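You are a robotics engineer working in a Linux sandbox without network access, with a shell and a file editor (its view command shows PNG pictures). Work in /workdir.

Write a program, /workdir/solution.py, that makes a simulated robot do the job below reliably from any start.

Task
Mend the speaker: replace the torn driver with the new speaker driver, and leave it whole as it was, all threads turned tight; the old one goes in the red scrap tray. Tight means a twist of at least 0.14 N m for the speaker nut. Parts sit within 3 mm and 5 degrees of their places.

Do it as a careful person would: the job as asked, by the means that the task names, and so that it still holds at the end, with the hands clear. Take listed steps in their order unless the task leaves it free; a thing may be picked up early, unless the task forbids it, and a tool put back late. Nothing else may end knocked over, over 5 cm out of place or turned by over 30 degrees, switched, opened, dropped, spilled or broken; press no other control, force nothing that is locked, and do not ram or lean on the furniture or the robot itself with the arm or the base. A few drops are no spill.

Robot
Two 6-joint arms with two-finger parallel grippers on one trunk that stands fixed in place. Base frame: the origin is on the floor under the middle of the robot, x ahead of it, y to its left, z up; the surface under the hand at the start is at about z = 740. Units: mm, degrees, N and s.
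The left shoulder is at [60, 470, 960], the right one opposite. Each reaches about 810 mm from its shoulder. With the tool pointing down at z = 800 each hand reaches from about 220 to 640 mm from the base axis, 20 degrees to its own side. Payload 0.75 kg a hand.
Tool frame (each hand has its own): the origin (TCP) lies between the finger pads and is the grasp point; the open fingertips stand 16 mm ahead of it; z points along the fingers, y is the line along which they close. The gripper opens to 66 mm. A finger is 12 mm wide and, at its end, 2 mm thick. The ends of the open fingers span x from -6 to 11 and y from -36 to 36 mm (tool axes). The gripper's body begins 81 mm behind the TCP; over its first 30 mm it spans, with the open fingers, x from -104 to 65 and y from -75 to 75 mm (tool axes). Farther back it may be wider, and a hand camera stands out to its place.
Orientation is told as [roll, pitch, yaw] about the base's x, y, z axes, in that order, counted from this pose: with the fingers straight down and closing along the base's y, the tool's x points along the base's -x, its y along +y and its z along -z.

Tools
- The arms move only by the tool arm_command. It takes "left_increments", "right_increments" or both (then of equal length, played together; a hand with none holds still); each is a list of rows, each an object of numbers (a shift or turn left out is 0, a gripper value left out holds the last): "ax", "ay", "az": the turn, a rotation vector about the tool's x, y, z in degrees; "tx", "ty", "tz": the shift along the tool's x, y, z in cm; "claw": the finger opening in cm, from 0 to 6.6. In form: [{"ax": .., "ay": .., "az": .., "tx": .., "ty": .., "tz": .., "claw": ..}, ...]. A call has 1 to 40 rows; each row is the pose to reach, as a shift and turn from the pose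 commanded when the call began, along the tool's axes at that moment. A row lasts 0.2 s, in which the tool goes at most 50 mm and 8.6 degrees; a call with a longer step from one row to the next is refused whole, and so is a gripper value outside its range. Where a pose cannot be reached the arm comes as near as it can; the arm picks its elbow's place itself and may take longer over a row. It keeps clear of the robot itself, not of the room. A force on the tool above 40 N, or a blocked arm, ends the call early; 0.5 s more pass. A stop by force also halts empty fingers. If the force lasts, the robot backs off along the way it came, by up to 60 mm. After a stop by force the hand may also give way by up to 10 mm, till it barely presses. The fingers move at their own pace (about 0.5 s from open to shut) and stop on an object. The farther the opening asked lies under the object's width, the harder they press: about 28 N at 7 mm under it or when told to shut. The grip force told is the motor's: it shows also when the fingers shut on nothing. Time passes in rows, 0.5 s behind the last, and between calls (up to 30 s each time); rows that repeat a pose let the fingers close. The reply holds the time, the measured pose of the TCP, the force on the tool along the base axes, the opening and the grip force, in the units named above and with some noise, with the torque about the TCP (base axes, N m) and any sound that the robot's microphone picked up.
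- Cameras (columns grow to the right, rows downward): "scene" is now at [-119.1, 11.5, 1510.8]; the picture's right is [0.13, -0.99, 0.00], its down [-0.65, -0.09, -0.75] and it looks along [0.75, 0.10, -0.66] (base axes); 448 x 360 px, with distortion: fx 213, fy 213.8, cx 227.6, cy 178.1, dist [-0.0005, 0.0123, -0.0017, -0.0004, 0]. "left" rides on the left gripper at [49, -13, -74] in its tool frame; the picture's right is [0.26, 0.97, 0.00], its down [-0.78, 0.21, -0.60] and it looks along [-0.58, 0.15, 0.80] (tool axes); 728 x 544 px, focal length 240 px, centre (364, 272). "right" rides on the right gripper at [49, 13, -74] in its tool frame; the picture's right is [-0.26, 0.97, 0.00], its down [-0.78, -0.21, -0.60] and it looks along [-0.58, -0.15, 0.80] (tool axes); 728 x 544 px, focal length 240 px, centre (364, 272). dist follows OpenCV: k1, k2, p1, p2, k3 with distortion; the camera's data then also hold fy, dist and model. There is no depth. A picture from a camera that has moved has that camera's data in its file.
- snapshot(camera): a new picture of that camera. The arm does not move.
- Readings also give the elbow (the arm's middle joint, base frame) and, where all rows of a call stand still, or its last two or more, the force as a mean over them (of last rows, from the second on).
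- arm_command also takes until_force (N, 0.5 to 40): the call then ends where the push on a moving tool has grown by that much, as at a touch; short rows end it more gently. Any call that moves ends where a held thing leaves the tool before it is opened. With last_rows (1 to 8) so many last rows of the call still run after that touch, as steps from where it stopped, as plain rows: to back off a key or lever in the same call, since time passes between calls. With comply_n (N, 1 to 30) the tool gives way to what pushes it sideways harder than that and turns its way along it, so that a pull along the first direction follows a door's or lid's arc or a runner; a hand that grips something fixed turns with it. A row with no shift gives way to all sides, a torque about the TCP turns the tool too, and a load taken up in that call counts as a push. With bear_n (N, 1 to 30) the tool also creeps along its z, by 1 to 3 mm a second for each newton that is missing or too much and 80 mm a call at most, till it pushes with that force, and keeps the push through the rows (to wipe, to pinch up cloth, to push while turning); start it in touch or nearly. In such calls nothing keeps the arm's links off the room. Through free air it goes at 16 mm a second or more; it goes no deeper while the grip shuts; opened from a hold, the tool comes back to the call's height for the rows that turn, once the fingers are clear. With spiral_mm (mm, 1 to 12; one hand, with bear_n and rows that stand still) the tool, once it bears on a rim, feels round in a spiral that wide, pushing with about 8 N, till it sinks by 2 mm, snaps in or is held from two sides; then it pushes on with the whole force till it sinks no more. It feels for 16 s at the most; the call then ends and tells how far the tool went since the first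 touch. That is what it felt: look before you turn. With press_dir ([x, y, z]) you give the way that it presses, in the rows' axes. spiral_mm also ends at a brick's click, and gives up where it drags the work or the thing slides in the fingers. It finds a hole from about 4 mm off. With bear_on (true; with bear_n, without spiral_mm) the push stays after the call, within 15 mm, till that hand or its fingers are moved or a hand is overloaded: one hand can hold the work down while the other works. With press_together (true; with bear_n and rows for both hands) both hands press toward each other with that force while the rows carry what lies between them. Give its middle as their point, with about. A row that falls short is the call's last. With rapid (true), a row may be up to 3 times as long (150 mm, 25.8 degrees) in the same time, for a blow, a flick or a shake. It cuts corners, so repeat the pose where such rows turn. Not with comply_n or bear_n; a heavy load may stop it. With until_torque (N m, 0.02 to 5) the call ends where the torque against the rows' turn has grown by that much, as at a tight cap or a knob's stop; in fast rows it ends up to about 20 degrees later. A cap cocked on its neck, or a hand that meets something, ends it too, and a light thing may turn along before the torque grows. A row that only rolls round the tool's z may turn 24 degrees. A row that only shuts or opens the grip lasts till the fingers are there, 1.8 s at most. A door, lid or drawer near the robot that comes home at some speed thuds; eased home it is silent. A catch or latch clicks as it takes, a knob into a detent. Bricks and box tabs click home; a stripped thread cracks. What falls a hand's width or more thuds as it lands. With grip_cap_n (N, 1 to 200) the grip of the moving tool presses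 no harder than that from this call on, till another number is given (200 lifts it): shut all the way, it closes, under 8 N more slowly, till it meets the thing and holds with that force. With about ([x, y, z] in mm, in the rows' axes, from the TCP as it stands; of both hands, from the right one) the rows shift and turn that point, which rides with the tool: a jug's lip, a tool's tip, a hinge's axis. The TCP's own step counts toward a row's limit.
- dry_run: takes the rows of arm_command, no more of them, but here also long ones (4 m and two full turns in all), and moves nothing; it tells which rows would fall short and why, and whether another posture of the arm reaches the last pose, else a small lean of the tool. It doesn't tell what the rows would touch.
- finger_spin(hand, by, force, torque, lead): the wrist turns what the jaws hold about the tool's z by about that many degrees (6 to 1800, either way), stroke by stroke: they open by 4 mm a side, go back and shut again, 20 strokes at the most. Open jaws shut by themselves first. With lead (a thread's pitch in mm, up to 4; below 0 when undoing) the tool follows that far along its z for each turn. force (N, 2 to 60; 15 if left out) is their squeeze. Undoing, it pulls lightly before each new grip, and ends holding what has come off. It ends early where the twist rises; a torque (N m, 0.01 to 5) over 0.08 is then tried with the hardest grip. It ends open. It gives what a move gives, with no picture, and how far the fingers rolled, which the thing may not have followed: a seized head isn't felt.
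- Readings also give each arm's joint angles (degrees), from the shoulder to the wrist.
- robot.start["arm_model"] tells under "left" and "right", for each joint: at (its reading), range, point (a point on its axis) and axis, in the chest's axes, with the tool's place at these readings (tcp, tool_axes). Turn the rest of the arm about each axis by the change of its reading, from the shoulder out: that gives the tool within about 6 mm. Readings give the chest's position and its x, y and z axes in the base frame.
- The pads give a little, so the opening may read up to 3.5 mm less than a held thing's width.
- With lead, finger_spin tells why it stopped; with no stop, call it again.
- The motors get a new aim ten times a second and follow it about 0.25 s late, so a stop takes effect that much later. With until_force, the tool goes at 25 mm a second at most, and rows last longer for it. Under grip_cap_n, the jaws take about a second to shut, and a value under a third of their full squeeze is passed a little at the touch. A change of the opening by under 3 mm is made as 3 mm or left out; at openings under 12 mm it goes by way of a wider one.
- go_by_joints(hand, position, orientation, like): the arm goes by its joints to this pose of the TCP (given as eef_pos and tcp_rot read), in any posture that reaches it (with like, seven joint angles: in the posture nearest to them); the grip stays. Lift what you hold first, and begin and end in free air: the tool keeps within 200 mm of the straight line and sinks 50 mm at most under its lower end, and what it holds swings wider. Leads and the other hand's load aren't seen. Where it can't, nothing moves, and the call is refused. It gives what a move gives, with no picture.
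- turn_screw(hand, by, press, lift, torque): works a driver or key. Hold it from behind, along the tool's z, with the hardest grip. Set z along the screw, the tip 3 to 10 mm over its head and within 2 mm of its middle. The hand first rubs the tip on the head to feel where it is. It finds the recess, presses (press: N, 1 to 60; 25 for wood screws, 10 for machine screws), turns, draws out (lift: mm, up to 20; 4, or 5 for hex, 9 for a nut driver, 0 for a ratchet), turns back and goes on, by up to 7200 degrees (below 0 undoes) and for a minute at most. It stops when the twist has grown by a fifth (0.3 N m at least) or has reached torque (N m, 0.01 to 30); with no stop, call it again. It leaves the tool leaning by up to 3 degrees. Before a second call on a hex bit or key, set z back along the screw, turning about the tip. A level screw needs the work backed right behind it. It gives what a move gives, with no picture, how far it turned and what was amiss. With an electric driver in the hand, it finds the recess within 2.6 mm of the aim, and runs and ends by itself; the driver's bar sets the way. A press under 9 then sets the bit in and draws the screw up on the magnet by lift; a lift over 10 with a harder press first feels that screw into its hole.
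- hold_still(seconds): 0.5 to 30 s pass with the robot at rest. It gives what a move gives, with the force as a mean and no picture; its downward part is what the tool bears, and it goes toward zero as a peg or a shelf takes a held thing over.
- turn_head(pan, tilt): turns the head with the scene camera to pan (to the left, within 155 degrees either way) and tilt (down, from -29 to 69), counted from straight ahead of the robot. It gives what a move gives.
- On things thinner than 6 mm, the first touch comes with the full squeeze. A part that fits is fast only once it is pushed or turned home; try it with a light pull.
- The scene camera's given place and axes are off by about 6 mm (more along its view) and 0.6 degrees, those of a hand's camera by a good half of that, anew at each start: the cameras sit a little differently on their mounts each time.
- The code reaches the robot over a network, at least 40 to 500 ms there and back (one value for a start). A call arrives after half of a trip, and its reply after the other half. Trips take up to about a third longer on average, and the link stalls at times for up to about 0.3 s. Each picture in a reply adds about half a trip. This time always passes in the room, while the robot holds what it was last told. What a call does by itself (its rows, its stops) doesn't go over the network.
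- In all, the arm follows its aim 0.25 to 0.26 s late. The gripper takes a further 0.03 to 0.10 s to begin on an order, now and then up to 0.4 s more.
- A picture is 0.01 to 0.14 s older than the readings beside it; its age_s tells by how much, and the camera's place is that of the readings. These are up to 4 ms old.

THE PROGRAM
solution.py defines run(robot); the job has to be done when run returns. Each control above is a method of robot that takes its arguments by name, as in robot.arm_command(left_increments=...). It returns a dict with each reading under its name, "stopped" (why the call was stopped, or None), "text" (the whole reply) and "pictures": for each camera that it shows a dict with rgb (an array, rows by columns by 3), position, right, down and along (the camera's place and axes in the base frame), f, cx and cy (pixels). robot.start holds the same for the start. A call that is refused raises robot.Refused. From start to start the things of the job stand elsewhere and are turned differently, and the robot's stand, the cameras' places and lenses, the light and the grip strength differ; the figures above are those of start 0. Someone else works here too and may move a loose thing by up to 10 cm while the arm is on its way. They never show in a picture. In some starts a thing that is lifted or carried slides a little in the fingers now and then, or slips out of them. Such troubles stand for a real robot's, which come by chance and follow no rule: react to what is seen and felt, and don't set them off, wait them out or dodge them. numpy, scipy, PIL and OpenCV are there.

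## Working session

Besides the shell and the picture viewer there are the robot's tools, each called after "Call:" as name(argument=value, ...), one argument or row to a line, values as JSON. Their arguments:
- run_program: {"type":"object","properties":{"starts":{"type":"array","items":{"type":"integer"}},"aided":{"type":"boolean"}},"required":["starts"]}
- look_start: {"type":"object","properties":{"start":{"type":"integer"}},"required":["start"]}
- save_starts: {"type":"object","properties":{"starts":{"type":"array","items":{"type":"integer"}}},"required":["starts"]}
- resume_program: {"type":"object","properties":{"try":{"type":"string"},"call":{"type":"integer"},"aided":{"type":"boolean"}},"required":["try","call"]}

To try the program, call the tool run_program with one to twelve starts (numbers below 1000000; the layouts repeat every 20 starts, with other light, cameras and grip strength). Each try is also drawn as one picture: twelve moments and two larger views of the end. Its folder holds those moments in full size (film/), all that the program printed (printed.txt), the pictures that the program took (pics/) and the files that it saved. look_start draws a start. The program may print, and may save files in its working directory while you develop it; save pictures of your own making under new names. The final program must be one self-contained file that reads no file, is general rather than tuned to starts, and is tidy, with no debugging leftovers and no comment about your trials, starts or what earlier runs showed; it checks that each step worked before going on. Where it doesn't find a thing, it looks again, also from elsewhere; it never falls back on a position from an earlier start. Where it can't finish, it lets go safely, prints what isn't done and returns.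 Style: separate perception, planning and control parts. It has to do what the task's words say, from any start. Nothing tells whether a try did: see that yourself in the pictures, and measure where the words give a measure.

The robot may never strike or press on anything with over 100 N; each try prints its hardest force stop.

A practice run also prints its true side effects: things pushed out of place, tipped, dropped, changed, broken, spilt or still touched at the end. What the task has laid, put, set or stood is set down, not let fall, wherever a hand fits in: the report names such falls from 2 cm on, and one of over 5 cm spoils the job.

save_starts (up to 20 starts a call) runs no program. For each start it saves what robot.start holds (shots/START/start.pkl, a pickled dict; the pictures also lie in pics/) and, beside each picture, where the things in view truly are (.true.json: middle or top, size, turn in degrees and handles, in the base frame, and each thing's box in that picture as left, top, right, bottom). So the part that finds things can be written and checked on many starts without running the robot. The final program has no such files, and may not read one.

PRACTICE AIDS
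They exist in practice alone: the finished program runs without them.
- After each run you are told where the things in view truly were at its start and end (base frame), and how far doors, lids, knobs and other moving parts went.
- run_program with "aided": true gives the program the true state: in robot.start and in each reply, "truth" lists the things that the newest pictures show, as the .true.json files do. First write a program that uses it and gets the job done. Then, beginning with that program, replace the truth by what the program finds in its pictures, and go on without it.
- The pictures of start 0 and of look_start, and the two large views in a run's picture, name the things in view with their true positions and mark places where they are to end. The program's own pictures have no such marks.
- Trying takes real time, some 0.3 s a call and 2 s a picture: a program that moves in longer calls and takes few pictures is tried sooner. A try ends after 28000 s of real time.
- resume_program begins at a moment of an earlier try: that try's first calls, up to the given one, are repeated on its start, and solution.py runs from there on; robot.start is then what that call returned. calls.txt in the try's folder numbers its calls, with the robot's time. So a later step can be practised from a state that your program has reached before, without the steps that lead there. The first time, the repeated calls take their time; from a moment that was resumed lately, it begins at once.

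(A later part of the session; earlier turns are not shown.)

```bash
cd /workdir && cat src/22_parts.py src/23_kit.py src/28_sight.py
```

```text
# =============================================================================
# Perception: what the parts look like
# =============================================================================

TABLE, BOARD = 740.0, 750.0
TRAY_FLOOR = 4.0
SEAM = 46.0              # heights over the speaker's foot: where the grille meets the body,
DECK = 51.0              # the deck with the wells,
PLATE_SEAT = 61.0        # the underside of the clamp plate,
NUT_SEAT = 70.0          # its top,
STUD_TOP = 79.0          # and the tips of the studs
GRILLE_HEIGHT, PLATE_HEIGHT, DRIVER_HEIGHT, NUT_HEIGHT = 42.0, 9.0, 26.0, 12.0
FLANGE = 16.3            # where a driver's magnet ends and its flange begins
DRIVER_SEAT = PLATE_SEAT - DRIVER_HEIGHT
WELL_X, STUD_X = 27.0, 70.0
DOT_PITCH = 3.55         # of the holes in the grille's top
THREAD, PITCH = 5.0, 0.8  # how far a nut rises till it is free, and with each turn

SOLID, DARK, TEAL, BRIGHT, BRASS, BROWN, RED = range(7)


class Outline:
    """Points on a part's edges, in its own frame (origin under its middle, x along it).

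    Each edge parts a high from a low region of one colour layer; high and low lead from the
    edge into them, at most by depth. An edge counts only where its wall faces the camera.
    """

    FIELDS = ("points", "tangents", "high", "low", "wall", "depth", "layer")

    def __init__(self, *fields):
        for name, values in zip(self.FIELDS, fields):
            setattr(self, name, values)

    def __add__(self, other):
        return type(self)(*(np.concatenate([getattr(self, n), getattr(other, n)]) for n in self.FIELDS))

    def __getitem__(self, chosen):
        return type(self)(*(getattr(self, n)[chosen] for n in self.FIELDS))

    def __len__(self):
        return len(self.points)

    def thinned(self, count):
        return self[::max(1, len(self) // count)]

    def at(self, x, z):
        moved = self[:]
        moved.points = self.points + [x, 0, z]
        return moved

    def faces(self, eye):
        """Which edges show from these eye positions, given in the part's frame."""
        towards = unit(np.asarray(eye)[..., None, :] - self.points)
        from_above = (towards[..., 2] > 0.12) | (self.high[:, 2] != 0)
        return from_above & (((towards * self.wall).sum(axis=-1) > 0.06) | ~self.wall.any(axis=1))


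class Silhouette(Outline):
    """The edges of convex pieces, for a part that may be seen from any side.

    An edge counts where it parts a face that is seen from one that is not, unless the sight
    comes from its blind side: a direction, and the cosine of the angle round that.
    """

    FIELDS = Outline.FIELDS + ("blind", "cosine")

    def faces(self, eye):
        towards = unit(np.asarray(eye)[..., None, :] - self.points)
        low, wall, blind = (np.einsum("...ni,ni->...n", towards, way) for way in (self.low, self.wall, self.blind))
        return (np.abs(low) < np.abs(wall)) & (blind < self.cosine)

    def thinned(self, count):
        return self[:3 * count]

    def posed(self, pose):
        moved = self[np.random.default_rng(0).permutation(len(self))]
        for name in ("points", "tangents", "high", "low", "wall", "blind"):
            setattr(moved, name, getattr(moved, name) @ pose.R.T)
        moved.points += pose.p
        return moved


def prism(layer, bottom, top, *section):
    """The silhouette of an upright piece; its section is given as for an edge."""
    corners, rows = np.vstack([edge("face", layer, z, *section).points for z in (bottom, top)]), []
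    hull = ConvexHull(corners)
    for face, k in np.argwhere(hull.neighbors > np.arange(len(hull.neighbors))[:, None]):
        start, end = corners[np.delete(hull.simplices[face], k)]
        one, other = hull.equations[[face, hull.neighbors[face, k]], :3]
        out, count = one + other, int(np.linalg.norm(end - start) / 5) + 1
        if one @ other < 0.999:
            rows += [(start + (end - start) * (n + 0.5) / count, unit(end - start), -unit(out), unit(out),
                      (one - other) / np.linalg.norm(out), (top - bottom) / 2, layer, UP, 1.0) for n in range(count)]
    return Silhouette(*map(np.array, zip(*rows)))


def painted(outline):
    """Edges on a part's top, as a piece of its silhouette."""
    ups = np.tile(UP, (len(outline), 1))
    return Silhouette(outline.points, outline.tangents, outline.high, outline.low, 100 * ups,
                      outline.depth, outline.layer, -ups, np.full(len(ups), -0.35))


def edge(kind, layer, z, radius, half_x=None, half_y=None, depth=8.0):
    """A level edge round a circle or a rounded rectangle.

    Kinds: "face" bounds a top, "hole" an opening in it, "far" a top where it stands out against
    the background, "foot" and "brim" the lower and upper end of a wall's colour.
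    """
    straight = np.array([(half_x or radius) - radius, (half_y or radius) - radius])
    per_corner = int(np.clip(radius / 1.3, 3, 9))
    points, normals = [], []
    for quarter, corner in enumerate(([1, 1], [-1, 1], [-1, -1], [1, -1])):
        for angle in np.radians(90 * (quarter + (np.arange(per_corner) + 0.5) / per_corner)):
            normals.append([np.cos(angle), np.sin(angle)])
            points.append(straight * corner + radius * np.array(normals[-1]))
    for axis, spacing in ((0, 3.0), (1, 7.0)):
        length = straight[1 - axis]
        for sign in (1, -1):
            for along in np.linspace(-length, length, int(2 * length / spacing)):
                normals.append(np.roll([sign, 0], axis))
                points.append(np.roll([sign * (straight[axis] + radius), along], axis))
    count = len(points)
    out, up = np.c_[normals, np.zeros(count)], np.tile(UP, (count, 1))
    high, low, wall = {"face": (-out, out, 0 * out), "hole": (out, -out, 0 * out), "far": (-out, out, -out),
                       "foot": (up, out, out), "brim": (-up, up, out)}[kind]
    return Outline(np.c_[points, np.full(count, z)], np.cross(UP, out), high, low, wall,
                   np.full(count, depth), np.full(count, layer))


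def ends(outline):
    return outline[np.abs(outline.tangents[:, 1]) > 0.5]


def sides(outline):
    return outline[np.abs(outline.tangents[:, 1]) <= 0.5]


CASE = (6.0, 90.0, 27.8)
GRILLE = edge("far", DARK, GRILLE_HEIGHT - 1, *CASE, depth=20) + edge("foot", DARK, 0, *CASE, depth=20)
PLATE_TOP = (sides(edge("face", BRIGHT, PLATE_HEIGHT, 5.8, 83.0, 23.0))
             + ends(edge("far", BRIGHT, PLATE_HEIGHT, 5.8, 83.0, 23.0))
             + edge("hole", BRIGHT, PLATE_HEIGHT, 15.8, depth=5).at(WELL_X, 0)
             + edge("hole", BRIGHT, PLATE_HEIGHT, 15.8, depth=5).at(-WELL_X, 0))
PLATE = PLATE_TOP + edge("far", SOLID, PLATE_HEIGHT, 5.8, 83.0, 23.0) + edge("foot", SOLID, 0, 5.8, 83.0, 23.0)
NUT = edge("far", BRASS, NUT_HEIGHT - 0.5, 11.0, depth=6) + edge("foot", BRASS, 0.8, 11.0, depth=6)
CONE = edge("hole", BRIGHT, DRIVER_HEIGHT - 0.8, 16.2, depth=2) + edge("face", BRIGHT, DRIVER_HEIGHT - 1.9, 5.1, depth=4)
DRIVER = CONE + edge("far", SOLID, DRIVER_HEIGHT - 0.6, 20.0, depth=10)
TORN_FACE = edge("hole", BROWN, DRIVER_HEIGHT - 0.8, 16.2, depth=2)
TORN_TOP = TORN_FACE + edge("far", BROWN, DRIVER_HEIGHT - 0.4, 20.0, depth=2)
TORN = TORN_TOP + edge("foot", BROWN, FLANGE, 20.0, depth=2)
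TRAY = edge("far", RED, 20.0, 8.0, 45.0, 50.0, depth=20) + edge("foot", RED, 0, 8.0, 45.0, 50.0, depth=15)

FOOT = edge("foot", TEAL, 0, *CASE, depth=20)
CLOSED = FOOT + edge("brim", TEAL, SEAM, *CASE, depth=20) + edge("far", DARK, SEAM + GRILLE_HEIGHT - 1, *CASE, depth=20)
NEAR_END = ends(edge("brim", TEAL, SEAM, 4.0, 87.3, 25.0, depth=6))
PLATED = FOOT + NEAR_END + PLATE_TOP.at(0, PLATE_SEAT)
BARE = (FOOT + NEAR_END + sides(edge("far", DARK, SEAM, 6.0, 89.5, 27.3, depth=20))
        + ends(edge("far", DARK, DECK - 0.7, 4.0, 87.3, 25.0, depth=20)))
WELL = edge("face", TEAL, DECK - 0.5, 14.2, depth=6)


class Shape:
    """A way in which a thing can lie: its looks, its size and how far over its foot the fingertips hold it.

    A tipped thing comes onto its next shape by a swing about its y axis.
    """

    def __init__(self, outline, size, tip_z=0.0, swing=0.0, then=None, veer=0.0):
        self.outline, self.tip_z = outline, tip_z
        self.swing, self.then, self.veer = swing, then, veer    # veer: how the next shape is turned against this one
        self.half, self.height = np.array(size[:2]) / 2, size[2]
        self.width, self.round = size[1], size[0] == size[1]
        self.period = 360.0 if isinstance(outline, Silhouette) else 180.0
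        self.play = 0.0 if self.round else 6.0 if max(size) > 60 else 90.0     # how roughly a sweep tells its yaw
        self.solid = (Solid.drum(self.half[0], 0, self.height, 1.0) if self.round
                      else Solid.box(*self.half, 0, self.height, 1.0))


def toppled(silhouette, rotation, middle, *handling, **more):
    """The shape of a part that has toppled by this rotation, centred under a point of its axis."""
    axes = turn(rotation)
    outline = silhouette.posed(Pose(-np.r_[middle * axes[:2, 2], (silhouette.points @ axes[2]).min()], axes))
    return Shape(outline, np.abs(outline.points).max(axis=0) * [2, 2, 1], *handling, **more)


def driver_shapes(outline, face, flange):
    """A driver stands on its magnet, lies on its side or rests on its flange, which has this colour."""
    size, magnet = (40, 40, DRIVER_HEIGHT), prism(DARK, 0, FLANGE, 13.7)
    magnet.cosine = np.sin(np.arctan2(FLANGE - magnet.points[:, 2] + 0.5, 12.0))
    rim = prism(flange, FLANGE, DRIVER_HEIGHT - 0.6, 20.0)
    rim = rim[rim.tangents[:, 2] == 0][::2]
    rim.blind = unit(rim.points * [1, 1, 0])                # the flange shows well only beside the magnet
    rim.cosine = np.where(rim.points[:, 2] > FLANGE + 1, -1.0, 0.6)
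    upright = Shape(outline, size, 18.5)
    side = toppled(magnet + rim + painted(face), (0, -69, 0), 21.0, 10.5, 69.0, upright)
    flipped = (edge("far", DARK, DRIVER_HEIGHT, 13.7) + edge("foot", DARK, DRIVER_HEIGHT - FLANGE, 13.7, depth=5)
               + (edge("far", flange, DRIVER_HEIGHT - FLANGE, 20.0) + edge("foot", flange, 0.5, 20.0))[::2])
    return [upright, side, Shape(flipped, size, 1.5, 90.0, side)]


def nut_shapes():
    upright = Shape(NUT, (22, 22, NUT_HEIGHT), 2.0)
    return [upright, toppled(prism(BRASS, 0.4, NUT_HEIGHT - 0.4, 11.0), (0, -90, 0), NUT_HEIGHT / 2, 7.0, 65.0, upright)]


def grille_shapes():
    """From its back and from its side alike, the grille gets onto its rim by way of its end."""
    size, body = (180, 56, GRILLE_HEIGHT), prism(DARK, 0, GRILLE_HEIGHT - 0.5, *CASE)
    upright = Shape(GRILLE, size, 10.0)
    end = toppled(body, (0, -90, 0), GRILLE_HEIGHT / 2, 140.0, 90.0, upright)
    return [upright, Shape(GRILLE, size, 25.0, 90.0, end), toppled(body, (90, 0, 0), GRILLE_HEIGHT / 2, 38.0, 90.0, end, veer=90.0), end]


class Thing:
    """A thing of the job: how it lies and where it is. It has the attributes of its present shape."""
    shape = None  # DBG

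    def __init__(self, name, shapes, weight=0.0, seat=None):
        self.name, self.weight = name, weight
        self.shapes, self.shape = shapes, shapes[0]
        self.fallen = False                         # may it lie in any of its shapes?
        self.pose = None                            # where it stands; None while it is unseen, held or seated
        self.seat = seat and Pose(seat)             # its place in the speaker's frame
        self.seated = seat is not None
        self.proud = 0.0                            # how far over that place it stands
        self.perch = None                           # its pose in the speaker's frame while it lies loose on it

    def __getattr__(self, name):
        return getattr(self.shape, name)


class Kit:
    """The things of the job, and which of them sit in the speaker."""

    def __init__(self):
        self.speaker = Thing("speaker", [Shape(CLOSED, (180, 56, SEAM + GRILLE_HEIGHT), 33.0)], 7.5)
        self.grille = Thing("grille", grille_shapes(), 1.0, (0, 0, SEAM))
        self.plate = Thing("clamp plate", [Shape(PLATE, (166, 46, PLATE_HEIGHT), 1.5)], 0.5, (0, 0, PLATE_SEAT))
        self.nuts = [Thing("nut", nut_shapes(), 0.2, (x, 0, NUT_SEAT)) for x in (-STUD_X, STUD_X)]
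        self.torn = Thing("torn driver", driver_shapes(TORN, TORN_FACE, BROWN), 0.5)
        self.spare = Thing("new driver", driver_shapes(DRIVER, CONE, SOLID), 0.5)
        self.tray = Thing("scrap tray", [Shape(TRAY, (90, 100, 20.0))])
        self.things = [self.speaker, self.grille, self.plate, *self.nuts, self.torn, self.spare, self.tray]

    def where(self, thing):
        inside = thing.seat.raised(thing.proud) if thing.seated else thing.perch
        return self.speaker.pose @ inside if inside else thing.pose

    def anchor(self, thing):
        """What has to be seen to know where this thing is."""
        return thing if thing.pose else self.speaker

    def standing(self, *but):
        return [thing for thing in self.things if thing.pose is not None and thing not in but]

    def footprints(self, *but):
        return [(thing, thing.pose) for thing in self.standing(*but)]

    def screens(self, *but):
        """The solids that may hide something, with their poses."""
        return [(thing.solid, self.where(thing)) for thing in self.things
                if thing not in but and (thing.pose or thing.perch and self.speaker.pose)]

    def likes(self, part):
        """The solids, with their poses, of what sits in the speaker and could be taken for this part."""
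        if part is self.spare and part.seat:
            return [(Solid.drum(24.0, 0, DRIVER_HEIGHT + 2), self.speaker.pose @ Pose(part.seat.p * [-1, 1, 1]))]
        return [(Solid.drum(15.0, 0, NUT_HEIGHT + 3), self.where(nut)) for nut in self.nuts
                if nut.seated and nut is not part and part in self.nuts]

    def twin_at(self, thing, point):
        """Does another thing of the same looks lie at about this point?"""
        return any(other.name == thing.name and np.linalg.norm((other.pose.p - point)[:2]) < 25
                   for other in self.standing(thing))

    def landings(self, part):
        """The heights at which a part may come to lie on the speaker, each with its play."""
        if part in self.nuts:
            return [(NUT_SEAT, 0.5), (STUD_TOP, 0.5)]
        if part.round:
            return [(DECK, 0.5), (PLATE_SEAT, 0.5)]
        return [(level, 7.0) for level in np.arange(part.seat.p[2], STUD_TOP + 6, 14)]

    def set_well(self, x):
        """Notes which well holds the torn driver."""
        self.torn.seat = self.spare.seat = Pose((x, 0, DRIVER_SEAT))
        self.set_seated(self.torn, True)

    def set_seated(self, thing, seated):
        """Notes that a part has gone into the speaker or come out, which changes the speaker's looks."""
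        thing.seated, thing.pose, thing.perch = seated, None, None
        looks = CLOSED if self.grille.seated else PLATED if self.plate.seated else BARE
        if looks is BARE and self.torn.seat:
            x = self.torn.seat.p[0]
            well = (TORN_TOP.at(x, DRIVER_SEAT) if self.torn.seated
                    else CONE.at(x, DRIVER_SEAT) if self.spare.seated else WELL.at(x, 0))
            looks = BARE + CONE.at(-x, DRIVER_SEAT) + well
        self.speaker.shape.outline = looks

    def lodge(self, part, pose):
        """Notes where a part has come to lie, in the speaker's frame: in its seat, or loose."""
        error, nut = pose.p - part.seat.p, part in self.nuts
        self.set_seated(part, np.linalg.norm(error[:2]) < 3 and error[2] < 3 + nut * (THREAD - 1) and pose.tilt < 6.5)
        if abs(error[2] - part.proud) > 2 or not part.seated:
            part.proud = float(np.clip(error[2], 0, nut * THREAD))
        part.perch = None if part.seated else pose


# =============================================================================
# Perception: looking
# =============================================================================

FAIR, SURE = 0.5, 0.72      # merits of a match: enough where a thing is expected, and anywhere
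REGION = Pose((450.0, 0.0, 0.0))


class Sight:
    """Takes pictures and keeps the survey up to date with them."""

    def __init__(self, link, survey, kit):
        self.link, self.survey, self.kit = link, survey, kit
        self.mounts = {hand: fit_mount(hand.side, link.start["pictures"][hand.side], hand.opening)
                       for hand in survey.hands}
        self.boards = {}

    def picture(self, camera):
        reply = self.link.call("snapshot", camera=camera)
        picture = reply["pictures"][camera]
        board = board_colour(picture["rgb"])
        if board is not None:
            self.boards[camera] = board
        return reply, picture, self.boards.get(camera, BOARD_COLOUR)

    def overview(self):
        """A view of the scene camera."""
        _, picture, board = self.picture("scene")
        return View(picture, told_pose(picture), board)

    def spot(self, view, thing, level):
        """Looks for a thing in a view of the scene camera, and enters its rough place."""
        screens = self.kit.screens(thing)
        matches = [find(view, thing.outline, pose, [7, 7, 1, 0.3, 0.3, thing.play], screens)
                   for pose in sweep(view, thing, REGION.raised(level).spun(90), 520, screens)]
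        best = max(matches, key=lambda match: match.merit, default=Match(None))
        note("SPOT", thing.name, [(m.pose.p[:2].round(), round(m.pose.yaw), m.count, round(m.share, 2)) for m in matches])  # DBG
        if best.merit >= FAIR:
            self.survey.place(thing, Pose.level([*best.pose.p[:2], level], best.pose.yaw), 20.0)
        return best.merit >= FAIR

    def view(self, hand):
        """A view of a hand's camera."""
        reply, picture, board = self.picture(hand.side)
        hand.absorb_picture(picture)
        self.survey.follow(hand)
        if self.mounts[hand][1] < 0.7 and hand.held is None:
            self.mounts[hand] = max(self.mounts[hand], fit_mount(hand.side, picture, hand.opening), key=lambda fit: fit[1])
        mount = self.mounts[hand][0]
        view = View(picture, hand.pose @ mount, board, [(solid, mount.inverse()) for solid in finger_solids(hand.opening)])
        view.raw = (picture, hand.q.copy(), reply.get("truth"))  # DBG
        return view

    def in_sight(self, hand, view, thing):
        """Poses the view by what is known now; returns what may hide the thing in it."""
        view.camera = hand.pose @ self.mounts[hand][0]
        held = [(hand.held.solid, hand.pose @ hand.hold)] if hand.held else []
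        return self.kit.screens(thing) + held

    def scan(self, view, thing, shapes, spread, radius, screens):
        """The matches of a thing in any of these shapes round about its place, each with its shape."""
        found = [(find(view, shape.outline, pose, spread + np.diag(np.square([8, 8, 0, 0, 0, shape.play])), screens), shape)
                 for shape in shapes for pose in sweep(view, shape, thing.pose, radius, screens)]
        note("    SCAN", [(thing.shapes.index(s), m.pose.p.round().tolist(), round(m.pose.yaw), round(m.merit, 2)) for m, s in found if m.merit > 0.55])  # DBG
        return [(match, shape) for match, shape in found if not self.kit.twin_at(thing, match.pose.p)]

    def observe(self, hand, view, thing, radius=130.0):
        """Looks for a standing thing where it should be, then round about; tells whether it was found."""
        screens, spread = self.in_sight(hand, view, thing), self.survey.spread(hand, thing)
        match, shape = find(view, thing.outline, thing.pose, spread, screens), thing.shape
        if radius and match.merit < SURE + 0.1 * thing.fallen:
            others = self.scan(view, thing, thing.shapes if thing.fallen else [shape], spread, radius, screens)
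            others = [other for other in others if other[0].merit > max(SURE, match.merit + 0.08)]
            match, shape = max([(match, shape)] + others, key=lambda one: one[0].merit)
        step = thing.pose.step_to(match.pose)
        surprise = step @ np.linalg.solve(spread, step) if shape is thing.shape else np.inf
        show(view, hand, thing, shape.outline, match, screens, f"shape {thing.shapes.index(shape)} step {step.round(1)} surprise {surprise:.0f}")  # DBG
        if match.merit < (SURE if surprise > 30 else FAIR):
            return False
        if thing.fallen:
            thing.shape = thing.shapes[not dotted(view, match.pose, screens)] if shape.outline is GRILLE else shape
            note("    LIES", thing.shapes.index(thing.shape))  # DBG
        if step[2:5] @ np.linalg.solve(spread[2:5, 2:5], step[2:5]) > 20:
            self.survey.distrust(hand)
        if surprise > 30:
            self.survey.place(thing, Pose.level([*match.pose.p[:2], thing.pose.p[2]], match.pose.yaw), 20.0, hand)
        self.survey.learn(hand, thing, match)
        verify(view, hand, thing)  # DBG
        return True

    def look(self, hand, thing, radius=130.0):
        return self.observe(hand, self.view(hand), thing, radius)

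    def inspect(self, hand, view, standing=False):
        """Finds how the held thing lies in the fingers; tells whether it was found.

        A picture tells little about distance. So a thing that still stands keeps its known
        height, and one that has been carried is taken to have slid along the fingers.
        """
        view.camera = self.mounts[hand][0]
        best = Match(hand.hold)
        spreads = (([2.5, 0.3, 0.2, 0.5, 0.5, 0.7], [8, 0.5, 0.5, 1.5, 1.5, 1.5]) if standing else
                   ([0.3, 0.2, 1.5, 0.4, 0.8, 0.5], [3, 0.5, 6, 1.5, 10, 1.5]))
        for spread in spreads:
            match = find(view, hand.held.outline, hand.hold, spread)
            best = match if match.merit > best.merit + 0.08 else best
            if best.merit > SURE:
                break
        show(view, hand, hand.held, hand.held.outline, best, (), f"held {hand.hold.step_to(best.pose).round(1)}")  # DBG
        if best.merit >= FAIR:
            hand.hold = best.pose
        return best.merit >= FAIR

    def lodged(self, hand, view, part, anywhere=False):
        """A part's pose in the speaker's frame, near its seat or anywhere on top; None if it does not show there."""
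        speaker, outline = self.kit.speaker, part.outline[part.outline.layer != SOLID]
        self.in_sight(hand, view, speaker)
        likes = self.kit.likes(part)
        screens = self.kit.screens(speaker, part) + likes
        guesses = [(speaker.pose @ part.seat.raised(part.proud), [2.5, 2.5, 6, 3, 3, 2])]
        for level, play in self.kit.landings(part) if anywhere else ():
            guesses += [(pose, [4, 4, play, play + 1, play + 1, 6])
                        for pose in sweep(view, part, speaker.pose.raised(level), 95, screens, 2)]
        matches = [find(view, outline, pose, np.multiply(spread, [1] * 5 + [not part.round]), screens)
                   for pose, spread in guesses]
        match = max(matches, key=lambda one: one.merit * all(np.linalg.norm((one.pose.p - like.p)[:2]) > 20 for _, like in likes))
        pose = speaker.pose.inverse() @ match.pose
        show(view, hand, part, outline, match, screens, f"part {part.seat.step_to(pose).round(1)}")  # DBG
        on_top = (np.abs(pose.p[:2]) < speaker.half + 5).all() and pose.p[2] > part.seat.p[2] - 6
        return pose if on_top and match.merit > FAIR + 0.05 else None

    def torn_well(self, hand, view):
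        """Along the open speaker, where the torn driver sits; None if neither well shows it."""
        self.in_sight(hand, view, self.kit.speaker)
        merits = {x: find(view, TORN_TOP.at(x, DRIVER_SEAT), self.kit.speaker.pose, [2, 2, 1, 0.5, 0.5, 1]).merit
                  for x in (-WELL_X, WELL_X)}
        note("WELLS", merits)  # DBG
        best = max(merits, key=merits.get)
        return best if merits[best] > max(FAIR, merits[-best] + 0.2) else None
```

```bash
cd /workdir && cat src/40_control.py dev/plancheck.py dev/env.py
```

```text
# =============================================================================
# Control: one arm
# =============================================================================

JOINT_PLAY = np.array([0.30, 0.74, 0.22, 0.18, 0.18, 0.35])      # degrees that friction holds a joint back
JOINT_STIFFNESS = np.radians([60, 200, 180, 70, 55, 20])         # N m a degree
MOMENT = 4300.0                                                  # the most that an arm lifts, in N mm about its shoulder
QUIVER_PHASES = np.radians([0, 90, 90, 180, 270, 45])


def eased(count):
    """Shares of a way that start and end gently."""
    shares = np.arange(1, count + 1) / count
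    return 0.5 * shares + 0.5 * shares ** 2 * (3 - 2 * shares)


class Link:
    """The robot's controls; notes from the sounds in their replies whether the grille is latched."""

    def __init__(self, robot):
        self.robot, self.start, self.latched = robot, robot.start, True

    def call(self, control, **arguments):
        try:
            reply = getattr(self.robot, control)(**arguments)
        except self.robot.Refused as refusal:
            raise Trouble(f"a call was refused ({refusal})") from refusal
        for sound in re.findall(r"\b(snap|pop)\b", reply["text"]):
            self.latched = sound == "snap"
        return reply


class Hand:
    """Moves one arm. Poses given to it are true ones: it allows for the joints' misreading,
    for their friction and for their giving way under a load."""

    def __init__(self, link, side):
        self.link, self.side = link, side
        self.chain = Chain(link.start, side)
        self.q = np.array(link.start[side + "_joint angles"], float)[Chain.JOINTS]
        self.offset = np.zeros(6)   # true joint angles less the read ones
        self.lag = np.zeros(6)      # commanded joint angles less the read ones
        self.lift = 0.0             # upward force that the hand is to exert
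        self.friction = 1.0         # how much more than usual the joints stick in this posture
        self.held = None            # the thing in the fingers
        self.hold = None            # and its pose in the tool's frame
        self.partner = None         # the other hand
        self.absorb(link.start)
        self.from_camera = told_pose(link.start["pictures"][side]).inverse() @ self.pose

    def take_angles(self, tool, rough):
        """The tool's pose is told more finely than the joint angles, so these are worked out from it."""
        exact = self.chain.solve(tool, rough)
        q = rough if exact is None or np.abs(exact - rough).max() > 1.5 else exact
        self.lag, self.q = self.lag - (q - self.q), q

    def absorb_picture(self, picture):
        self.take_angles(told_pose(picture) @ self.from_camera, self.q)

    def absorb(self, reply):
        """Takes over the readings of a reply."""
        side = self.side
        axes = Rotation.from_euler("xyz", reply[side + "_tcp_rot"], degrees=True).as_matrix()
        self.take_angles(Pose(reply[side + "_eef_pos"], axes @ TOOL_DOWN),
                         np.array(reply[side + "_joint angles"], float)[Chain.JOINTS])
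        self.opening = float(reply[side + "_grip_width"])
        self.force = np.array(reply[side + "_force"], float)
        self.torque = np.array(reply[side + "_ft_torque"], float)
        self.stopped, self.text = reply["stopped"], reply["text"]
        if "commanded pose" in self.text:
            self.lag = np.zeros(6)

    @property
    def pose(self):
        return self.chain.pose(self.q + self.offset)

    @property
    def pads(self):
        """The point between the middles of the pads."""
        return self.pose.apply([PAD, 0, 0])

    @property
    def twist(self):
        """The torque that the last joint exerts clockwise, seen from above, with its friction."""
        return float(-self.torque @ self.chain.pose(self.q).R[:, 2])

    @property
    def overlap(self):
        """How far the fingertips reach down past the top of the held thing."""
        return self.held.height - self.hold.local([PAD, 0, FINGERTIP])[2]

    def hang(self, pose):
        """How far the hand in this pose, with what it holds, reaches down from the TCP."""
        points = self.hold.apply(np.vstack([self.held.outline.points, np.zeros(3)])) if self.held else np.zeros((1, 3))
        return max(FINGERTIP, -(points @ pose.R[2]).min())

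    def give(self, q):
        """The lag with which the joints exert one newton upward."""
        return np.degrees(self.chain.forward(q)[1][2]) / 1000 / JOINT_STIFFNESS

    def sag(self, q):
        return self.lift * self.give(q)

    def rows(self, commands, opening=None):
        """Rows for arm_command that lead through these commanded joint angles."""
        start = self.chain.pose(self.q + self.lag).inverse()
        rows = []
        for q in commands:
            step = start @ self.chain.pose(q)
            row = dict(zip(("tx", "ty", "tz", "ax", "ay", "az"),
                           map(float, np.r_[step.p / 10, turn_vector(step.R)])))
            if opening is not None:
                row["claw"] = float(np.clip(opening, 0, OPEN)) / 10
            rows.append(row)
        return rows

    def spaced(self, commands, scale):
        """Splits steps that are too long for one row; rapid rows may be longer by a scale."""
        result, last = [], self.q + self.lag
        for q in commands:
            step = self.chain.pose(last).step_to(self.chain.pose(q))
            count = int(max(np.linalg.norm(step[:3]) / 44, np.linalg.norm(step[3:]) / 7.8,
                            np.abs(q - last).max() / 12) / scale) + 1
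            result += [last + (q - last) * k / count for k in range(1, count + 1)]
            last = q
        return result

    def send(self, commands, opening=None, **options):
        """Plays commanded joint angles; False if the robot stopped before their end."""
        commands = self.spaced(commands, 3.0 if "rapid" in options else 1.0)
        for first in range(0, len(commands), 40):
            part = commands[first:first + 40]
            reply = self.link.call("arm_command", **{self.side + "_increments": self.rows(part, opening)}, **options)
            self.lag = part[-1] - self.q
            self.absorb(reply)
            self.partner.absorb(reply)
            note(f"  {self.side[0]} #{calls()} t={reply['time']} n={len(part)} p={self.pose.p.round(1)} q6={self.q[5]:.0f} lag={self.lag.round(1)} F={self.force} T={self.torque} w={self.opening} g={reply[self.side + '_grasp_force']} {options or ''} {extra(reply)} {brief(reply)}")  # DBG
            if self.held and ("left the tool" in self.text or self.opening < self.held.width - 7):
                thing, self.held, self.lift = self.held, None, 0.0
                raise Slipped(thing, self.pose @ self.hold)
            if "out of reach" in self.text:
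                short, self.lag = np.abs(self.lag).max(), self.sag(self.q)
                if short > 6:
                    raise Trouble(f"the {self.side} arm could not go its way")
            if self.stopped:
                break
        return not self.stopped

    def within_reach(self, pose):
        """This pose, drawn towards the shoulder as far as the arm's length and strength need it."""
        wrist = self.chain.wrist(pose)
        too_far = np.linalg.norm(wrist[:2]) - np.sqrt(max(STRETCH ** 2 - wrist[2] ** 2, 0.0))
        if self.held:
            too_far = max(too_far, np.linalg.norm((pose.p - self.chain.shoulder)[:2]) - MOMENT / self.held.weight)
        return pose.shifted(-unit(wrist * [1, 1, 0]) * max(too_far, 0.0))

    def path(self, goals, pace):
        """Read joint angles, about pace mm apart, along the straight ways from pose to pose."""
        start, q, path = self.pose, self.q + self.offset, []
        for goal in goals:
            near = np.abs(start.step_to(goal)[3:]).max() < 15 and np.linalg.norm(goal.p - start.p) < 100
            end = self.chain.solve(goal, q) if near else self.chain.posture(goal)
            if self.chain.slack(end) < 0:
                raise Trouble(f"the {self.side} hand cannot reach {goal.p.round()}")
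            count = int(np.ceil(1.3 * max(np.linalg.norm(goal.p - start.p) / pace, np.abs(end - q).max() / 7, 0.5)))
            for share in eased(count):
                seed = q + (end - q) * share
                straight = self.chain.solve(Pose(start.p + (goal.p - start.p) * share, self.chain.pose(seed).R), seed)
                usable = self.chain.slack(straight) > 0 and np.abs(straight - seed).max() < 40
                path.append((straight if usable else seed) - self.offset)
            start, q = goal, end
        return path

    def led(self, path):
        """Commands that make the joints follow a path: each leads by its friction's play."""
        commands, last, lead = [], self.q, np.clip(self.lag - self.sag(self.q), -JOINT_PLAY, JOINT_PLAY)
        for q in path:
            moving = np.abs(q - last) > 0.03
            lead, last = np.where(moving, np.sign(q - last) * JOINT_PLAY, lead), np.where(moving, q, last)
            commands.append(q + self.sag(q) + lead)
        return commands

    def reach(self, *goals, pace=30.0, opening=None):
        """Goes straight from pose to pose; the hand may touch something on the way."""
        if not self.send(self.led(self.path(goals, pace)), opening):
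            raise Trouble(f"the {self.side} hand was stopped")

    def move(self, *goals, pace=30.0, opening=None):
        """The same through free air, where the joints cannot lag by much."""
        self.reach(*goals, pace=pace, opening=opening)
        sag = self.sag(self.q)
        self.lag = sag + np.clip(self.lag - sag, -2.2 * JOINT_PLAY, 2.2 * JOINT_PLAY)
        self.friction = 1.0

    def quivering(self, steps):
        """Commands for steps of joint angles, upward force and strength of quiver.

        Quivering frees the joints of their friction: they come to rest at their command, and yield to what guides them.
        """
        return [q + force * self.give(q) + strength * self.friction * JOINT_PLAY * np.sin(np.pi / 3 * k + QUIVER_PHASES)
                for k, (q, force, strength) in enumerate(steps)]

    def glide(self, goal, pace=1.6, calming=16, lift=None):
        """Goes to a pose quivering, changes there to exerting this upward force, and calms down."""
        steps = [(q, self.lift, 1.7) for q in self.path([goal], pace)]
        end = steps[-1][0]
        if lift is not None:
            steps += [(end, force, 1.7) for force in np.linspace(self.lift, lift, 9)]
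            self.lift = lift
        steps += [(end, self.lift, strength) for strength in (*np.linspace(1.7, 0.65, calming), 0, 0)]
        if not self.send(self.quivering(steps)):
            raise Trouble(f"the {self.side} hand was stopped")

    def learn_rest(self, kept):
        """At rest in free air, puts most of the lag that is left down to where the command truly stands."""
        sag = self.sag(self.q)
        self.lag = sag + kept * (self.lag - sag)

    def settle(self, goal, tolerance=1.0, pace=8.0):
        """Comes to rest at a pose, quivering harder as long as it falls short."""
        for attempt, kept in enumerate((0.2, 0.5, 0.5, 0.6)):
            self.friction = max(self.friction, 1 + 0.2 * (attempt - 1))
            self.glide(goal, pace)
            error = self.pose.step_to(goal)
            if error[2] < -9:
                raise Trouble(f"the {self.side} hand has come down on something")
            self.learn_rest(kept)
            note(f"    settle {error.round(1)}")  # DBG
            if np.linalg.norm(error[:2]) < tolerance + 0.7 * attempt and abs(error[2]) < 1.8 + 0.2 * attempt:
                break

    def bear(self, lift, rows=3):
        """Changes the upward force that the hand exerts where it is."""
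        before = self.sag(self.q)
        self.lift = lift
        change = self.sag(self.q) - before
        if not self.send([self.q + self.lag + change * (k + 1) / rows for k in range(rows)]):
            self.lift = self.partner.lift = 0.0
            raise Trouble(f"the {self.side} hand was stopped")

    def over(self, centre, angle):
        """Read joint angles with the tool upright, its pads round a point and its last joint at this angle."""
        q = np.r_[self.q[:5], angle] + self.offset
        axes = self.chain.pose(q).R
        axes = turn(np.degrees(np.cross(axes[:, 2], -UP))) @ axes
        return self.chain.solve(Pose(centre - PAD * axes[:, 0], axes), q) - self.offset

    def arc(self, centre, angle, pace):
        """The way, in steps of about pace degrees, on which the tool turns round a point to this angle."""
        angles = np.linspace(self.q[5], angle, int(abs(angle - self.q[5]) / pace) + 2)
        return [self.over(centre, step) for step in angles[1:]]

    def spin(self, centre, angle, hop=None, **options):
        """Turns the tool briskly round a point and calms down; False if it was stopped.

        With a hop, the tool turns that much higher up and comes down only then.
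        """
        path = self.arc(centre + UP * (hop or 0), angle, 21.0)
        calming = len(path)
        if hop is not None:
            path += [self.over(centre + UP * hop * max(share, 0), angle) for share in np.linspace(0.75, -2, 12)]
            calming = 12
        strengths = [*[1.7] * (len(path) - calming), *np.linspace(1.7, 0.65, calming), 0, 0, 0]
        steps = zip(path + path[-1:] * 3, [self.lift] * len(strengths), np.outer(strengths, [1, 1, 1, 1, 1, 0]))
        return self.send(self.quivering(steps), rapid=True, **options)

    def roll(self, centre, angle, pace, rest=0, **options):
        """Turns the tool steadily round a point and rests for some rows; False if it was stopped."""
        path = self.arc(centre, angle, pace)
        return self.send([q + self.sag(q) for q in path + path[-1:] * rest], **options)

    def grip(self, opening):
        self.send([self.q + self.lag] * 2, opening)
exec(open('/workdir/dev/env.py').read())
import builtins
class R: pass
def calls(): return 0
Link=lambda r:r
def P(p): return None if p is None else (tuple(int(v) for v in p.p[:2]),round(p.yaw))
for i in (map(int,sys.argv[1:]) if sys.argv[1:] else range(20)):
    r=R();r.start=start(i);T=truths(i);L,Rr=Hand(r,'left'),Hand(r,'right');kit=Kit()
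    b=T['work board'];s=T['speaker body'];d=T['speaker driver'];t=T['scrap tray']
    kit.speaker.pose=Pose.level([*s['centre'][:2],BOARD],90+wrap(s['yaw']-90,180));kit.spare.pose=Pose.level([*d['centre'][:2],BOARD]);kit.tray.pose=Pose.level([*t['centre'][:2],TABLE],t['yaw'])
    bench=Bench.__new__(Bench);bench.kit=kit
    x, y = np.meshgrid(np.arange(200, 680, CELL), np.arange(-330, 600, CELL), indexing="ij");bench.cells=np.dstack([x, y, np.full(x.shape, BOARD)])
    loc=Pose.level(b['centre'],b['yaw']+90).local(bench.cells);bench.free=np.uint8((loc[...,0]>-265)&(loc[...,0]<77-30)&(np.abs(loc[...,1])<305))
    bench.taken=np.uint8((loc[...,0]>47)&(loc[...,0]<265)&(np.abs(loc[...,1])<200));work=bench.work_place();out=[f"{i} w{P(work)[0]}"];t0=time.time()
    def lean(c): return round(np.degrees(np.arccos(abs(c.grip.R[2,2]))))
    def C(h,th,tg,into=False):
        c=plan_carry(kit,h,th,tg,into);return f"{h.side[0]}{lean(c)}" if c else 'FAIL'
    blocked=work_footprints(kit,work);H=[L,Rr]
    def hand_on(th,near,fp=()):
        try: h,pl=plan_handing(bench,H,th,L,near,fp)
        except TypeError: out.append('FAIL '+th.name);print(out);return
        out.append(f"{th.name[:3]} {P(th.pose)[0] if th.pose else ''}>{P(pl)[0]}{'' if pl.yaw else 'X'} {'' if h.held else C(h,th,pl)}");th.pose=pl
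    if touches(kit.spare,blocked) or not can_take(kit,L,kit.spare,kit.spare.pose): hand_on(kit.spare,kit.spare.pose.p[:2],blocked)
    out.append('spk '+(C(L,kit.speaker,work) if plan_carry(kit,L,kit.speaker,work) else C(Rr,kit.speaker,work)));kit.speaker.pose=work
    def aside(part,off,lean=0):
        kit.set_seated(part,False);L.held=part;L.hold=grip_pose(part,0,lean).inverse();hand_on(part,work.apply([*off,0])[:2]);L.held=None
    aside(kit.grille,(0,-110),-22)
    if not can_take(kit,L,kit.spare,kit.spare.pose): hand_on(kit.spare,kit.spare.pose.p[:2])
    aside(kit.nuts[0],(-70,88));aside(kit.nuts[1],(70,88));aside(kit.plate,(200,-60))
    for x in(-27.,27.): kit.set_well(x);out.append(C(Rr,kit.torn,kit.tray.pose.raised(4)))
    kit.set_seated(kit.torn,False)
    for part in(kit.spare,kit.plate,*kit.nuts,kit.grille):
        if C(L,part,work@part.seat,True)=='FAIL': hand_on(part,RELAY_PLACE)
        out.append(C(L,part,work@part.seat,True));kit.set_seated(part,True)
    print('|'.join(out).replace(', ',','),round(time.time()-t0,1))
import glob,os,pickle,json,sys,time
os.chdir('/tmp')
for _f in sorted(glob.glob('/workdir/src/[1-9]*.py')): exec(compile(open(_f).read(),_f,'exec'))
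os.chdir('/workdir')
def note(*a): print(*a)
np.set_printoptions(precision=2,suppress=True,linewidth=220)
def start(i): return pickle.load(open(f'/workdir/shots/{i}/start.pkl','rb'))
def truths(i):
    d={}
    for c in ['scene','left','right']:
        for t in json.load(open(f'/workdir/shots/{i}/pics/000_{c}.true.json'))['things']: d[t['name']]=t
    return d
def dots(im,uv,col,r=1):
    for q in np.asarray(uv).reshape(-1,2):
        if np.abs(q).max()<3000: cv2.circle(im,(int(q[0]*8),int(q[1]*8)),int(8*r),col,-1,cv2.LINE_AA,3)
def grid(ims,cols,out,sc=1.0):
    ims=[cv2.resize(i,None,fx=sc,fy=sc,interpolation=cv2.INTER_AREA if sc<1 else cv2.INTER_CUBIC) if sc!=1 else i for i in ims]
    while len(ims)%cols: ims.append(ims[0]*0)
    cv2.imwrite(out,np.vstack([np.hstack(ims[i:i+cols]) for i in range(0,len(ims),cols)]))
def mkview(d,offset=None,chain=None):
    tool=chain.pose(d['q']+(d['offset'] if offset is None else offset));m=Pose(*d['mount'])
    b=board_colour(d['pic']['rgb'])
    v=View(d['pic'],tool@m,b,[(s,m.inverse()) for s in finger_solids(d['w'])]);v.tool=tool;return v
def draw(v,outline,m,im=None,screens=(),sc=1):
    if im is None:
        im=np.clip(v.rgb[:,:,::-1],0,255).astype(np.uint8).copy()
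        if sc!=1: im=cv2.resize(im,None,fx=sc,fy=sc,interpolation=cv2.INTER_CUBIC)
    P,n,s,f=edge_shifts(v,outline,m.pose,2.5,screens)
    if len(P):
        uv=(v.project(P)+.5)*sc-.5;ok=f&(np.abs(s)<1);dots(im,uv[ok],(0,255,0),1);dots(im,uv[f&~ok],(0,200,255),1);dots(im,uv[~f],(0,0,255),1)
    return im
```

```bash
cd /workdir && time python3 dev/plancheck.py 9 10 2>&1 | cut -c1-600; cat src/24_fit.py | sed -n 1,217p
```

```text
9 w(355,95)|spk l0|gri >(400,270)X |nut >(260,20) |nut >(260,160) |cla >(410,370)X |r15|r33|l0|l0|l0|l0|l0 0.7
['10 w(355, 95)', 'new (394, -73)>(260, -70) r0', 'spk l0', 'gri >(380, 270)X ', 'nut >(260, 20) ', 'nut >(260, 160) ', 'FAIL clamp plate']
Traceback (most recent call last):
  File "/workdir/dev/plancheck.py", line 33, in <module>
    if C(L,part,work@part.seat,True)=='FAIL': hand_on(part,RELAY_PLACE)
       ~^^^^^^^^^^^^^^^^^^^^^^^^^^^^
  File "/workdir/dev/plancheck.py", line 17, in C
    c=plan_carry(kit,h,th,tg,into);return f"{h.side[0]}{lean(c)}" if c else 'FAIL'
  File "/workdir/src/30_plan.py", line 187, in plan_carry
    take, give = ({spin: grip_effort(kit, hand, thing, place, grip_pose(thing, spin, lean))
    ^^^^^^^^^^
  File "/workdir/src/30_plan.py", line 187, in <genexpr>
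    take, give = ({spin: grip_effort(kit, hand, thing, place, grip_pose(thing, spin, lean))
                         ~~~~~~~~~~~^^^^^^^^^^^^^^^^^^^^^^^^^^^^^^^^^^^^^^^^^^^^^^^^^^^^^^^
  File "/workdir/src/30_plan.py", line 156, in grip_effort
    tool = place @ grip
           ~~~~~~^~~~~~
TypeError: unsupported operand type(s) for @: 'NoneType' and 'Pose'


# =============================================================================
# Perception: finding a part in a picture
# =============================================================================

BOARD_COLOUR = np.array([120.0, 155.0, 134.0])


def ramp(values, low, high):
    return np.clip((values - low) / (high - low), 0, 1)


def board_colour(rgb):
    """The green board's colour in this picture, or None if too little of it shows."""
    pixels = rgb[::4, ::4].reshape(-1, 3) + 1.0
    u, v = np.log(pixels[:, 1] / pixels[:, 0]), np.log(pixels[:, 2] / pixels[:, 1])
    green = pixels[(u - v > 0.2) & (u > 0.08) & (u < 0.7) & (v < 0.08) & (pixels[:, 1] > 45)]
    if len(green) < 120:
        return None
    return np.median(green / green[:, 1:2], axis=0) * np.percentile(green[:, 1], 65)


def colour_layers(rgb, board):
    """How much each pixel looks like each of the parts' materials."""
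    level = np.log(rgb * (BOARD_COLOUR / board).astype(np.float32) + 4)
    u, v = level[..., 1] - level[..., 0], level[..., 2] - level[..., 1]
    lit = ramp(level.max(axis=2), 2.9, 3.4)
    solid = ramp(np.hypot(u - 0.25, v + 0.14), 0.08, 0.24)
    return np.dstack([
        solid,
        solid * ramp(-level[..., 1], -5.1, -4.85),
        ramp(u, 0.3, 0.6) * ramp(v, -0.17, -0.05) * lit,
        1.6 * level.mean(axis=2),
        ramp(-v, 0.3, 0.8) * ramp(u, -0.7, -0.5) * lit,
        ramp(-u, 0.1, 0.4) * ramp(-v, 0.1, 0.35) * lit,
        ramp(-u, 0.4, 0.8) * ramp(v, -0.45, -0.25) * lit]).astype(np.float32)


class View:
    """One picture, with the camera's pose and the solids that ride with the camera, posed in its frame."""

    def __init__(self, picture, camera, board, screens=()):
        self.lens, self.camera, self.screens = Lens(picture), camera, list(screens)
        rgb = picture["rgb"]
        if "dist" in picture:
            given = np.array([[picture["f"], 0, picture["cx"]], [0, picture["fy"], picture["cy"]], [0, 0, 1]])
            wanted = np.array([[picture["f"], 0, picture["cx"]], [0, picture["f"], picture["cy"]], [0, 0, 1]])
            rgb = cv2.undistort(rgb, given, np.array(picture["dist"], float), None, wanted)
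        self.rgb = cv2.GaussianBlur(rgb.astype(np.float32), (0, 0), 0.8)
        self.light = cv2.GaussianBlur(rgb.astype(np.float32) ** 2.2, (0, 0), 0.8)
        self.layers = colour_layers(self.rgb, board)

    def project(self, points):
        return self.lens.project(self.camera, points)

    def shows(self, points, screens=()):
        """Which of these points lie in the picture with nothing before them."""
        seen = self.lens.inside(self.project(points)) & (self.camera.local(points)[:, 2] > 15)
        for solid, pose in [(solid, self.camera @ pose) for solid, pose in self.screens] + list(screens):
            seen &= ~solid.hides(pose, self.camera.p, points)
        return seen

    def layer_at(self, points, layer):
        """A colour layer's values at these points; NaN outside the picture."""
        pixels = self.project(points)
        index = np.clip(np.rint(pixels).astype(int), 0, self.lens.size - 1)
        return np.where(self.lens.inside(pixels, 0), self.layers[index[..., 1], index[..., 0], layer], np.nan)

    def clear(self, points):
        """A quick test for many points: does the sight to the table there pass the fingers?"""
        if not hasattr(self, "open_sight"):
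            grid = np.dstack(np.meshgrid(*(np.arange(4, n + 8, 8) for n in self.lens.size)))
            far = 130 * self.lens.rays(Pose(), grid.reshape(-1, 2))
            hidden = [solid.hides(pose, np.zeros(3), far) for solid, pose in self.screens]
            self.open_sight = ~np.any(hidden + [np.zeros(len(far), bool)], axis=0).reshape(grid.shape[:2])
        index = np.clip(self.project(points).astype(int), 0, self.lens.size - 1) // 8
        return self.open_sight[index[..., 1], index[..., 0]]


class Match:
    """An outline laid on a picture: its pose, how many edge points showed and which share of them fit.

    What the edges alone say about a step s from that pose: they cost s.weight.s - 2 pull.s.
    """

    def __init__(self, pose, count=0, share=0.0, weight=None, pull=None):
        self.pose, self.count, self.share, self.weight, self.pull = pose, count, share, weight, pull

    @property
    def merit(self):
        return self.share * self.count / (self.count + 6)


def rough_scores(view, outline, pose, steps, reach):
    """How well the outline suits the colours when the pose is moved by each of the steps."""
    axes = Rotation.from_rotvec(steps[:, 3:], degrees=True).as_matrix() @ pose.R
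    origins = pose.p + steps[:, :3]
    high, low = (np.einsum("kij,nj->kni", axes, points, optimize=True) + origins[:, None] for points in (
        outline.points + outline.high * np.minimum(outline.depth, reach)[:, None],
        outline.points + outline.low * reach))
    contrast = np.clip(view.layer_at(high, outline.layer) - view.layer_at(low, outline.layer), -1, 1)
    seen = outline.faces(np.einsum("kji,kj->ki", axes, view.camera.p - origins))
    seen &= np.isfinite(contrast) & view.clear(low)
    return np.where(seen, contrast, 0).sum(axis=1) / (seen.sum(axis=1) + 0.12 * len(outline))


def rough_poses(view, outline, pose, spread, keep=3):
    """The likeliest few poses within a covariance, by drawing many and breeding the best."""
    rng = np.random.default_rng(0)
    outline = outline.thinned(90)
    values, vectors = np.linalg.eigh(spread)
    root = vectors * np.sqrt(np.maximum(values, 0))
    size = np.abs(outline.points).max()
    effect = np.linalg.norm(root * np.repeat([1, np.radians(size)], 3)[:, None], axis=0) + 1e-9
    pixel = np.linalg.norm(pose.p - view.camera.p) / view.lens.f
    reach = float(np.clip(effect.max(), 2.0, max(min(outline.depth.max(), 12.0), 2 * pixel)))
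    draws = rng.normal(size=(int(np.clip(300 * effect.max() / reach, 300, 6000)), 6)) * 1.4
    draws[0] = 0
    while True:
        scores = rough_scores(view, outline, pose, draws @ root.T, reach) - 0.004 * (draws ** 2).sum(axis=1)
        best = []
        for draw in draws[np.argsort(-scores)[:200]]:
            if all(np.abs((draw - other) * effect).max() > reach for other in best):
                best.append(draw)
        if reach <= max(2.0, 1.5 * pixel):
            return [pose.moved(root @ draw) for draw in best[:keep]]
        parents = np.repeat(best[:12], 70, axis=0)
        draws = np.vstack([best[:12], parents + rng.normal(size=parents.shape) * np.minimum(0.6 * reach / effect, 0.7)])
        reach *= 0.65


def edge_shifts(view, outline, pose, reach, screens):
    """Looks across each visible edge point: the points, their normals in the picture,
    how far off the edge lies along these and whether there is one."""
    outline = outline[outline.faces(pose.local(view.camera.p))]
    outline = outline[view.shows(pose.apply(outline.points), screens)]
    if len(outline) == 0:
        return np.zeros((0, 3)), np.zeros((0, 2)), np.zeros(0), np.zeros(0, bool)
    pixels, along, inward, outward = (view.project(pose.apply(outline.points + 0.1 * way))
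                                      for way in (0, outline.tangents, outline.high, outline.low))
    along = unit(along - pixels)
    normals = along[:, ::-1] * [-1, 1]
    normals *= np.sign(((outward - inward) * normals).sum(axis=1))[:, None]

    def across(image, places):
        spots = pixels[:, None] + places[..., None] * normals[:, None]
        return sum(sample(image, spots + k * along[:, None]) for k in (-1, 0, 1)) / 3

    places = np.arange(-reach - 2, reach + 2.01, 0.5)
    layers = np.concatenate([across(view.layers[..., k:k + 4].copy(), places) for k in (0, 4)], axis=2)
    falls = layers[:, :-6] - layers[:, 6:]
    falls[..., BRASS] = np.maximum(falls[..., BRASS], 0.5 * falls[..., SOLID])     # glare may whiten brass
    falls = np.minimum(falls[np.arange(len(outline)), :, outline.layer], 1.2) * (1 - 0.3 * (places[3:-3] / reach) ** 2)
    shifts, strength = peaks(falls, places[3:-3])
    near = np.arange(-2.5, 2.6, 0.5)
    colours = across(view.light, shifts[:, None] + near)
    extra, _ = peaks(np.linalg.norm(colours[:, 4:] - colours[:, :-4], axis=2), near[2:-2])
    return pose.apply(outline.points), normals, shifts + extra, strength > 0.16


def refine(view, outline, pose, prior, spread, screens):
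    """Draws a pose onto the edges in the picture."""
    stiffness = np.linalg.inv(spread + 1e-4 * np.eye(6))
    for reach in (7, 5, 3, 2.5, 2.5):
        points, normals, shifts, found = edge_shifts(view, outline, pose, reach, screens)
        if found.sum() < 6:
            return Match(pose)
        pixels = view.project(points)
        ways = list(np.eye(3)) + [np.radians(np.cross(axis, points - pose.p)) for axis in np.eye(3)]
        slopes = np.array([((view.project(points + 0.01 * way) - pixels) * normals).sum(axis=1) for way in ways]).T * 100
        trust = found * min(1.0, 40 / found.sum()) / 0.4 ** 2
        step = np.zeros(6)
        for scale in np.array([3.0, 1.5, 1.0, 1.0]) * reach / 5:
            weights = trust / (1 + ((slopes @ step - shifts) / scale) ** 2)
            weight, pull = slopes.T @ (slopes * weights[:, None]), slopes.T @ (weights * shifts)
            step = np.linalg.solve(weight + stiffness, pull - stiffness @ prior.step_to(pose))
        pose = pose.moved(step)
    fitting = found & (np.abs(slopes @ step - shifts) < 1.0)
    return Match(pose, len(points), float(fitting.mean()), weight, pull - weight @ step)


def find(view, outline, pose, spread, screens=()):
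    """The best match of an outline near a pose. The spread is a covariance of steps, or six
    standard deviations; screens are the solids, with their poses, that may hide some of it."""
    spread = np.diag(np.square(spread)) if np.ndim(spread) == 1 else spread
    matches = [refine(view, outline, start, pose, spread, screens)
               for start in [pose] + rough_poses(view, outline, pose, spread)]
    return max(matches, key=lambda match: match.merit)


def sweep(view, thing, centre, radius, screens, keep=5):
    """The likeliest few places for a thing that stands level with centre, within radius of it."""
    outline = thing.outline.thinned(50)
    reach = min(0.45 * thing.half[1], 13.0)
    line = np.arange(-radius, radius + 1, 1.2 * reach)
    shifts = np.array([(x, y, 0.0) for x in line for y in line if np.hypot(x, y) <= radius])
    shifts = shifts[view.shows(centre.p + shifts + UP * thing.height, screens)]
    yaws = [0.0] if thing.round else np.arange(-thing.period / 2, thing.period / 2, 10.0)
    steps = np.array([np.r_[shift, 0, 0, yaw] for yaw in yaws for shift in shifts]).reshape(-1, 6)
    scores = np.concatenate([rough_scores(view, outline, centre, steps[k:k + 3000], reach)
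                             for k in range(0, len(steps), 3000)] or [[]])
    best = []
    for step in steps[np.argsort(-scores)[:400]]:
        if all(np.linalg.norm(step[:2] - other[:2]) > 1.5 * thing.half[1] for other in best):
            best.append(step)
    return [centre.moved(step) for step in best[:keep]]


def dotted(view, pose, screens):
    """Does the top of a grille in this pose show its rows of holes?"""
    x, y = np.meshgrid(np.arange(-64, 64, 0.5), np.arange(-16, 16, 1.0))
    points = pose.apply(np.c_[x.flat, y.flat, np.full(x.size, GRILLE_HEIGHT)])
    top = np.log(sample(view.rgb.mean(axis=2), view.project(points).reshape(*x.shape, 2)) + 4)
    ripple = np.clip(top - cv2.blur(top, (7, 1)), -0.1, 0.1) * view.shows(points, screens).reshape(x.shape)
    waves, holes = np.abs(np.fft.rfft(ripple)).mean(axis=0), round(128 / DOT_PITCH)
    return waves[holes - 2:holes + 3].max() > 2.2 * np.median(waves[holes - 10:holes + 11])
real	0m2.574s
user	0m2.605s
sys	0m0.124s
```

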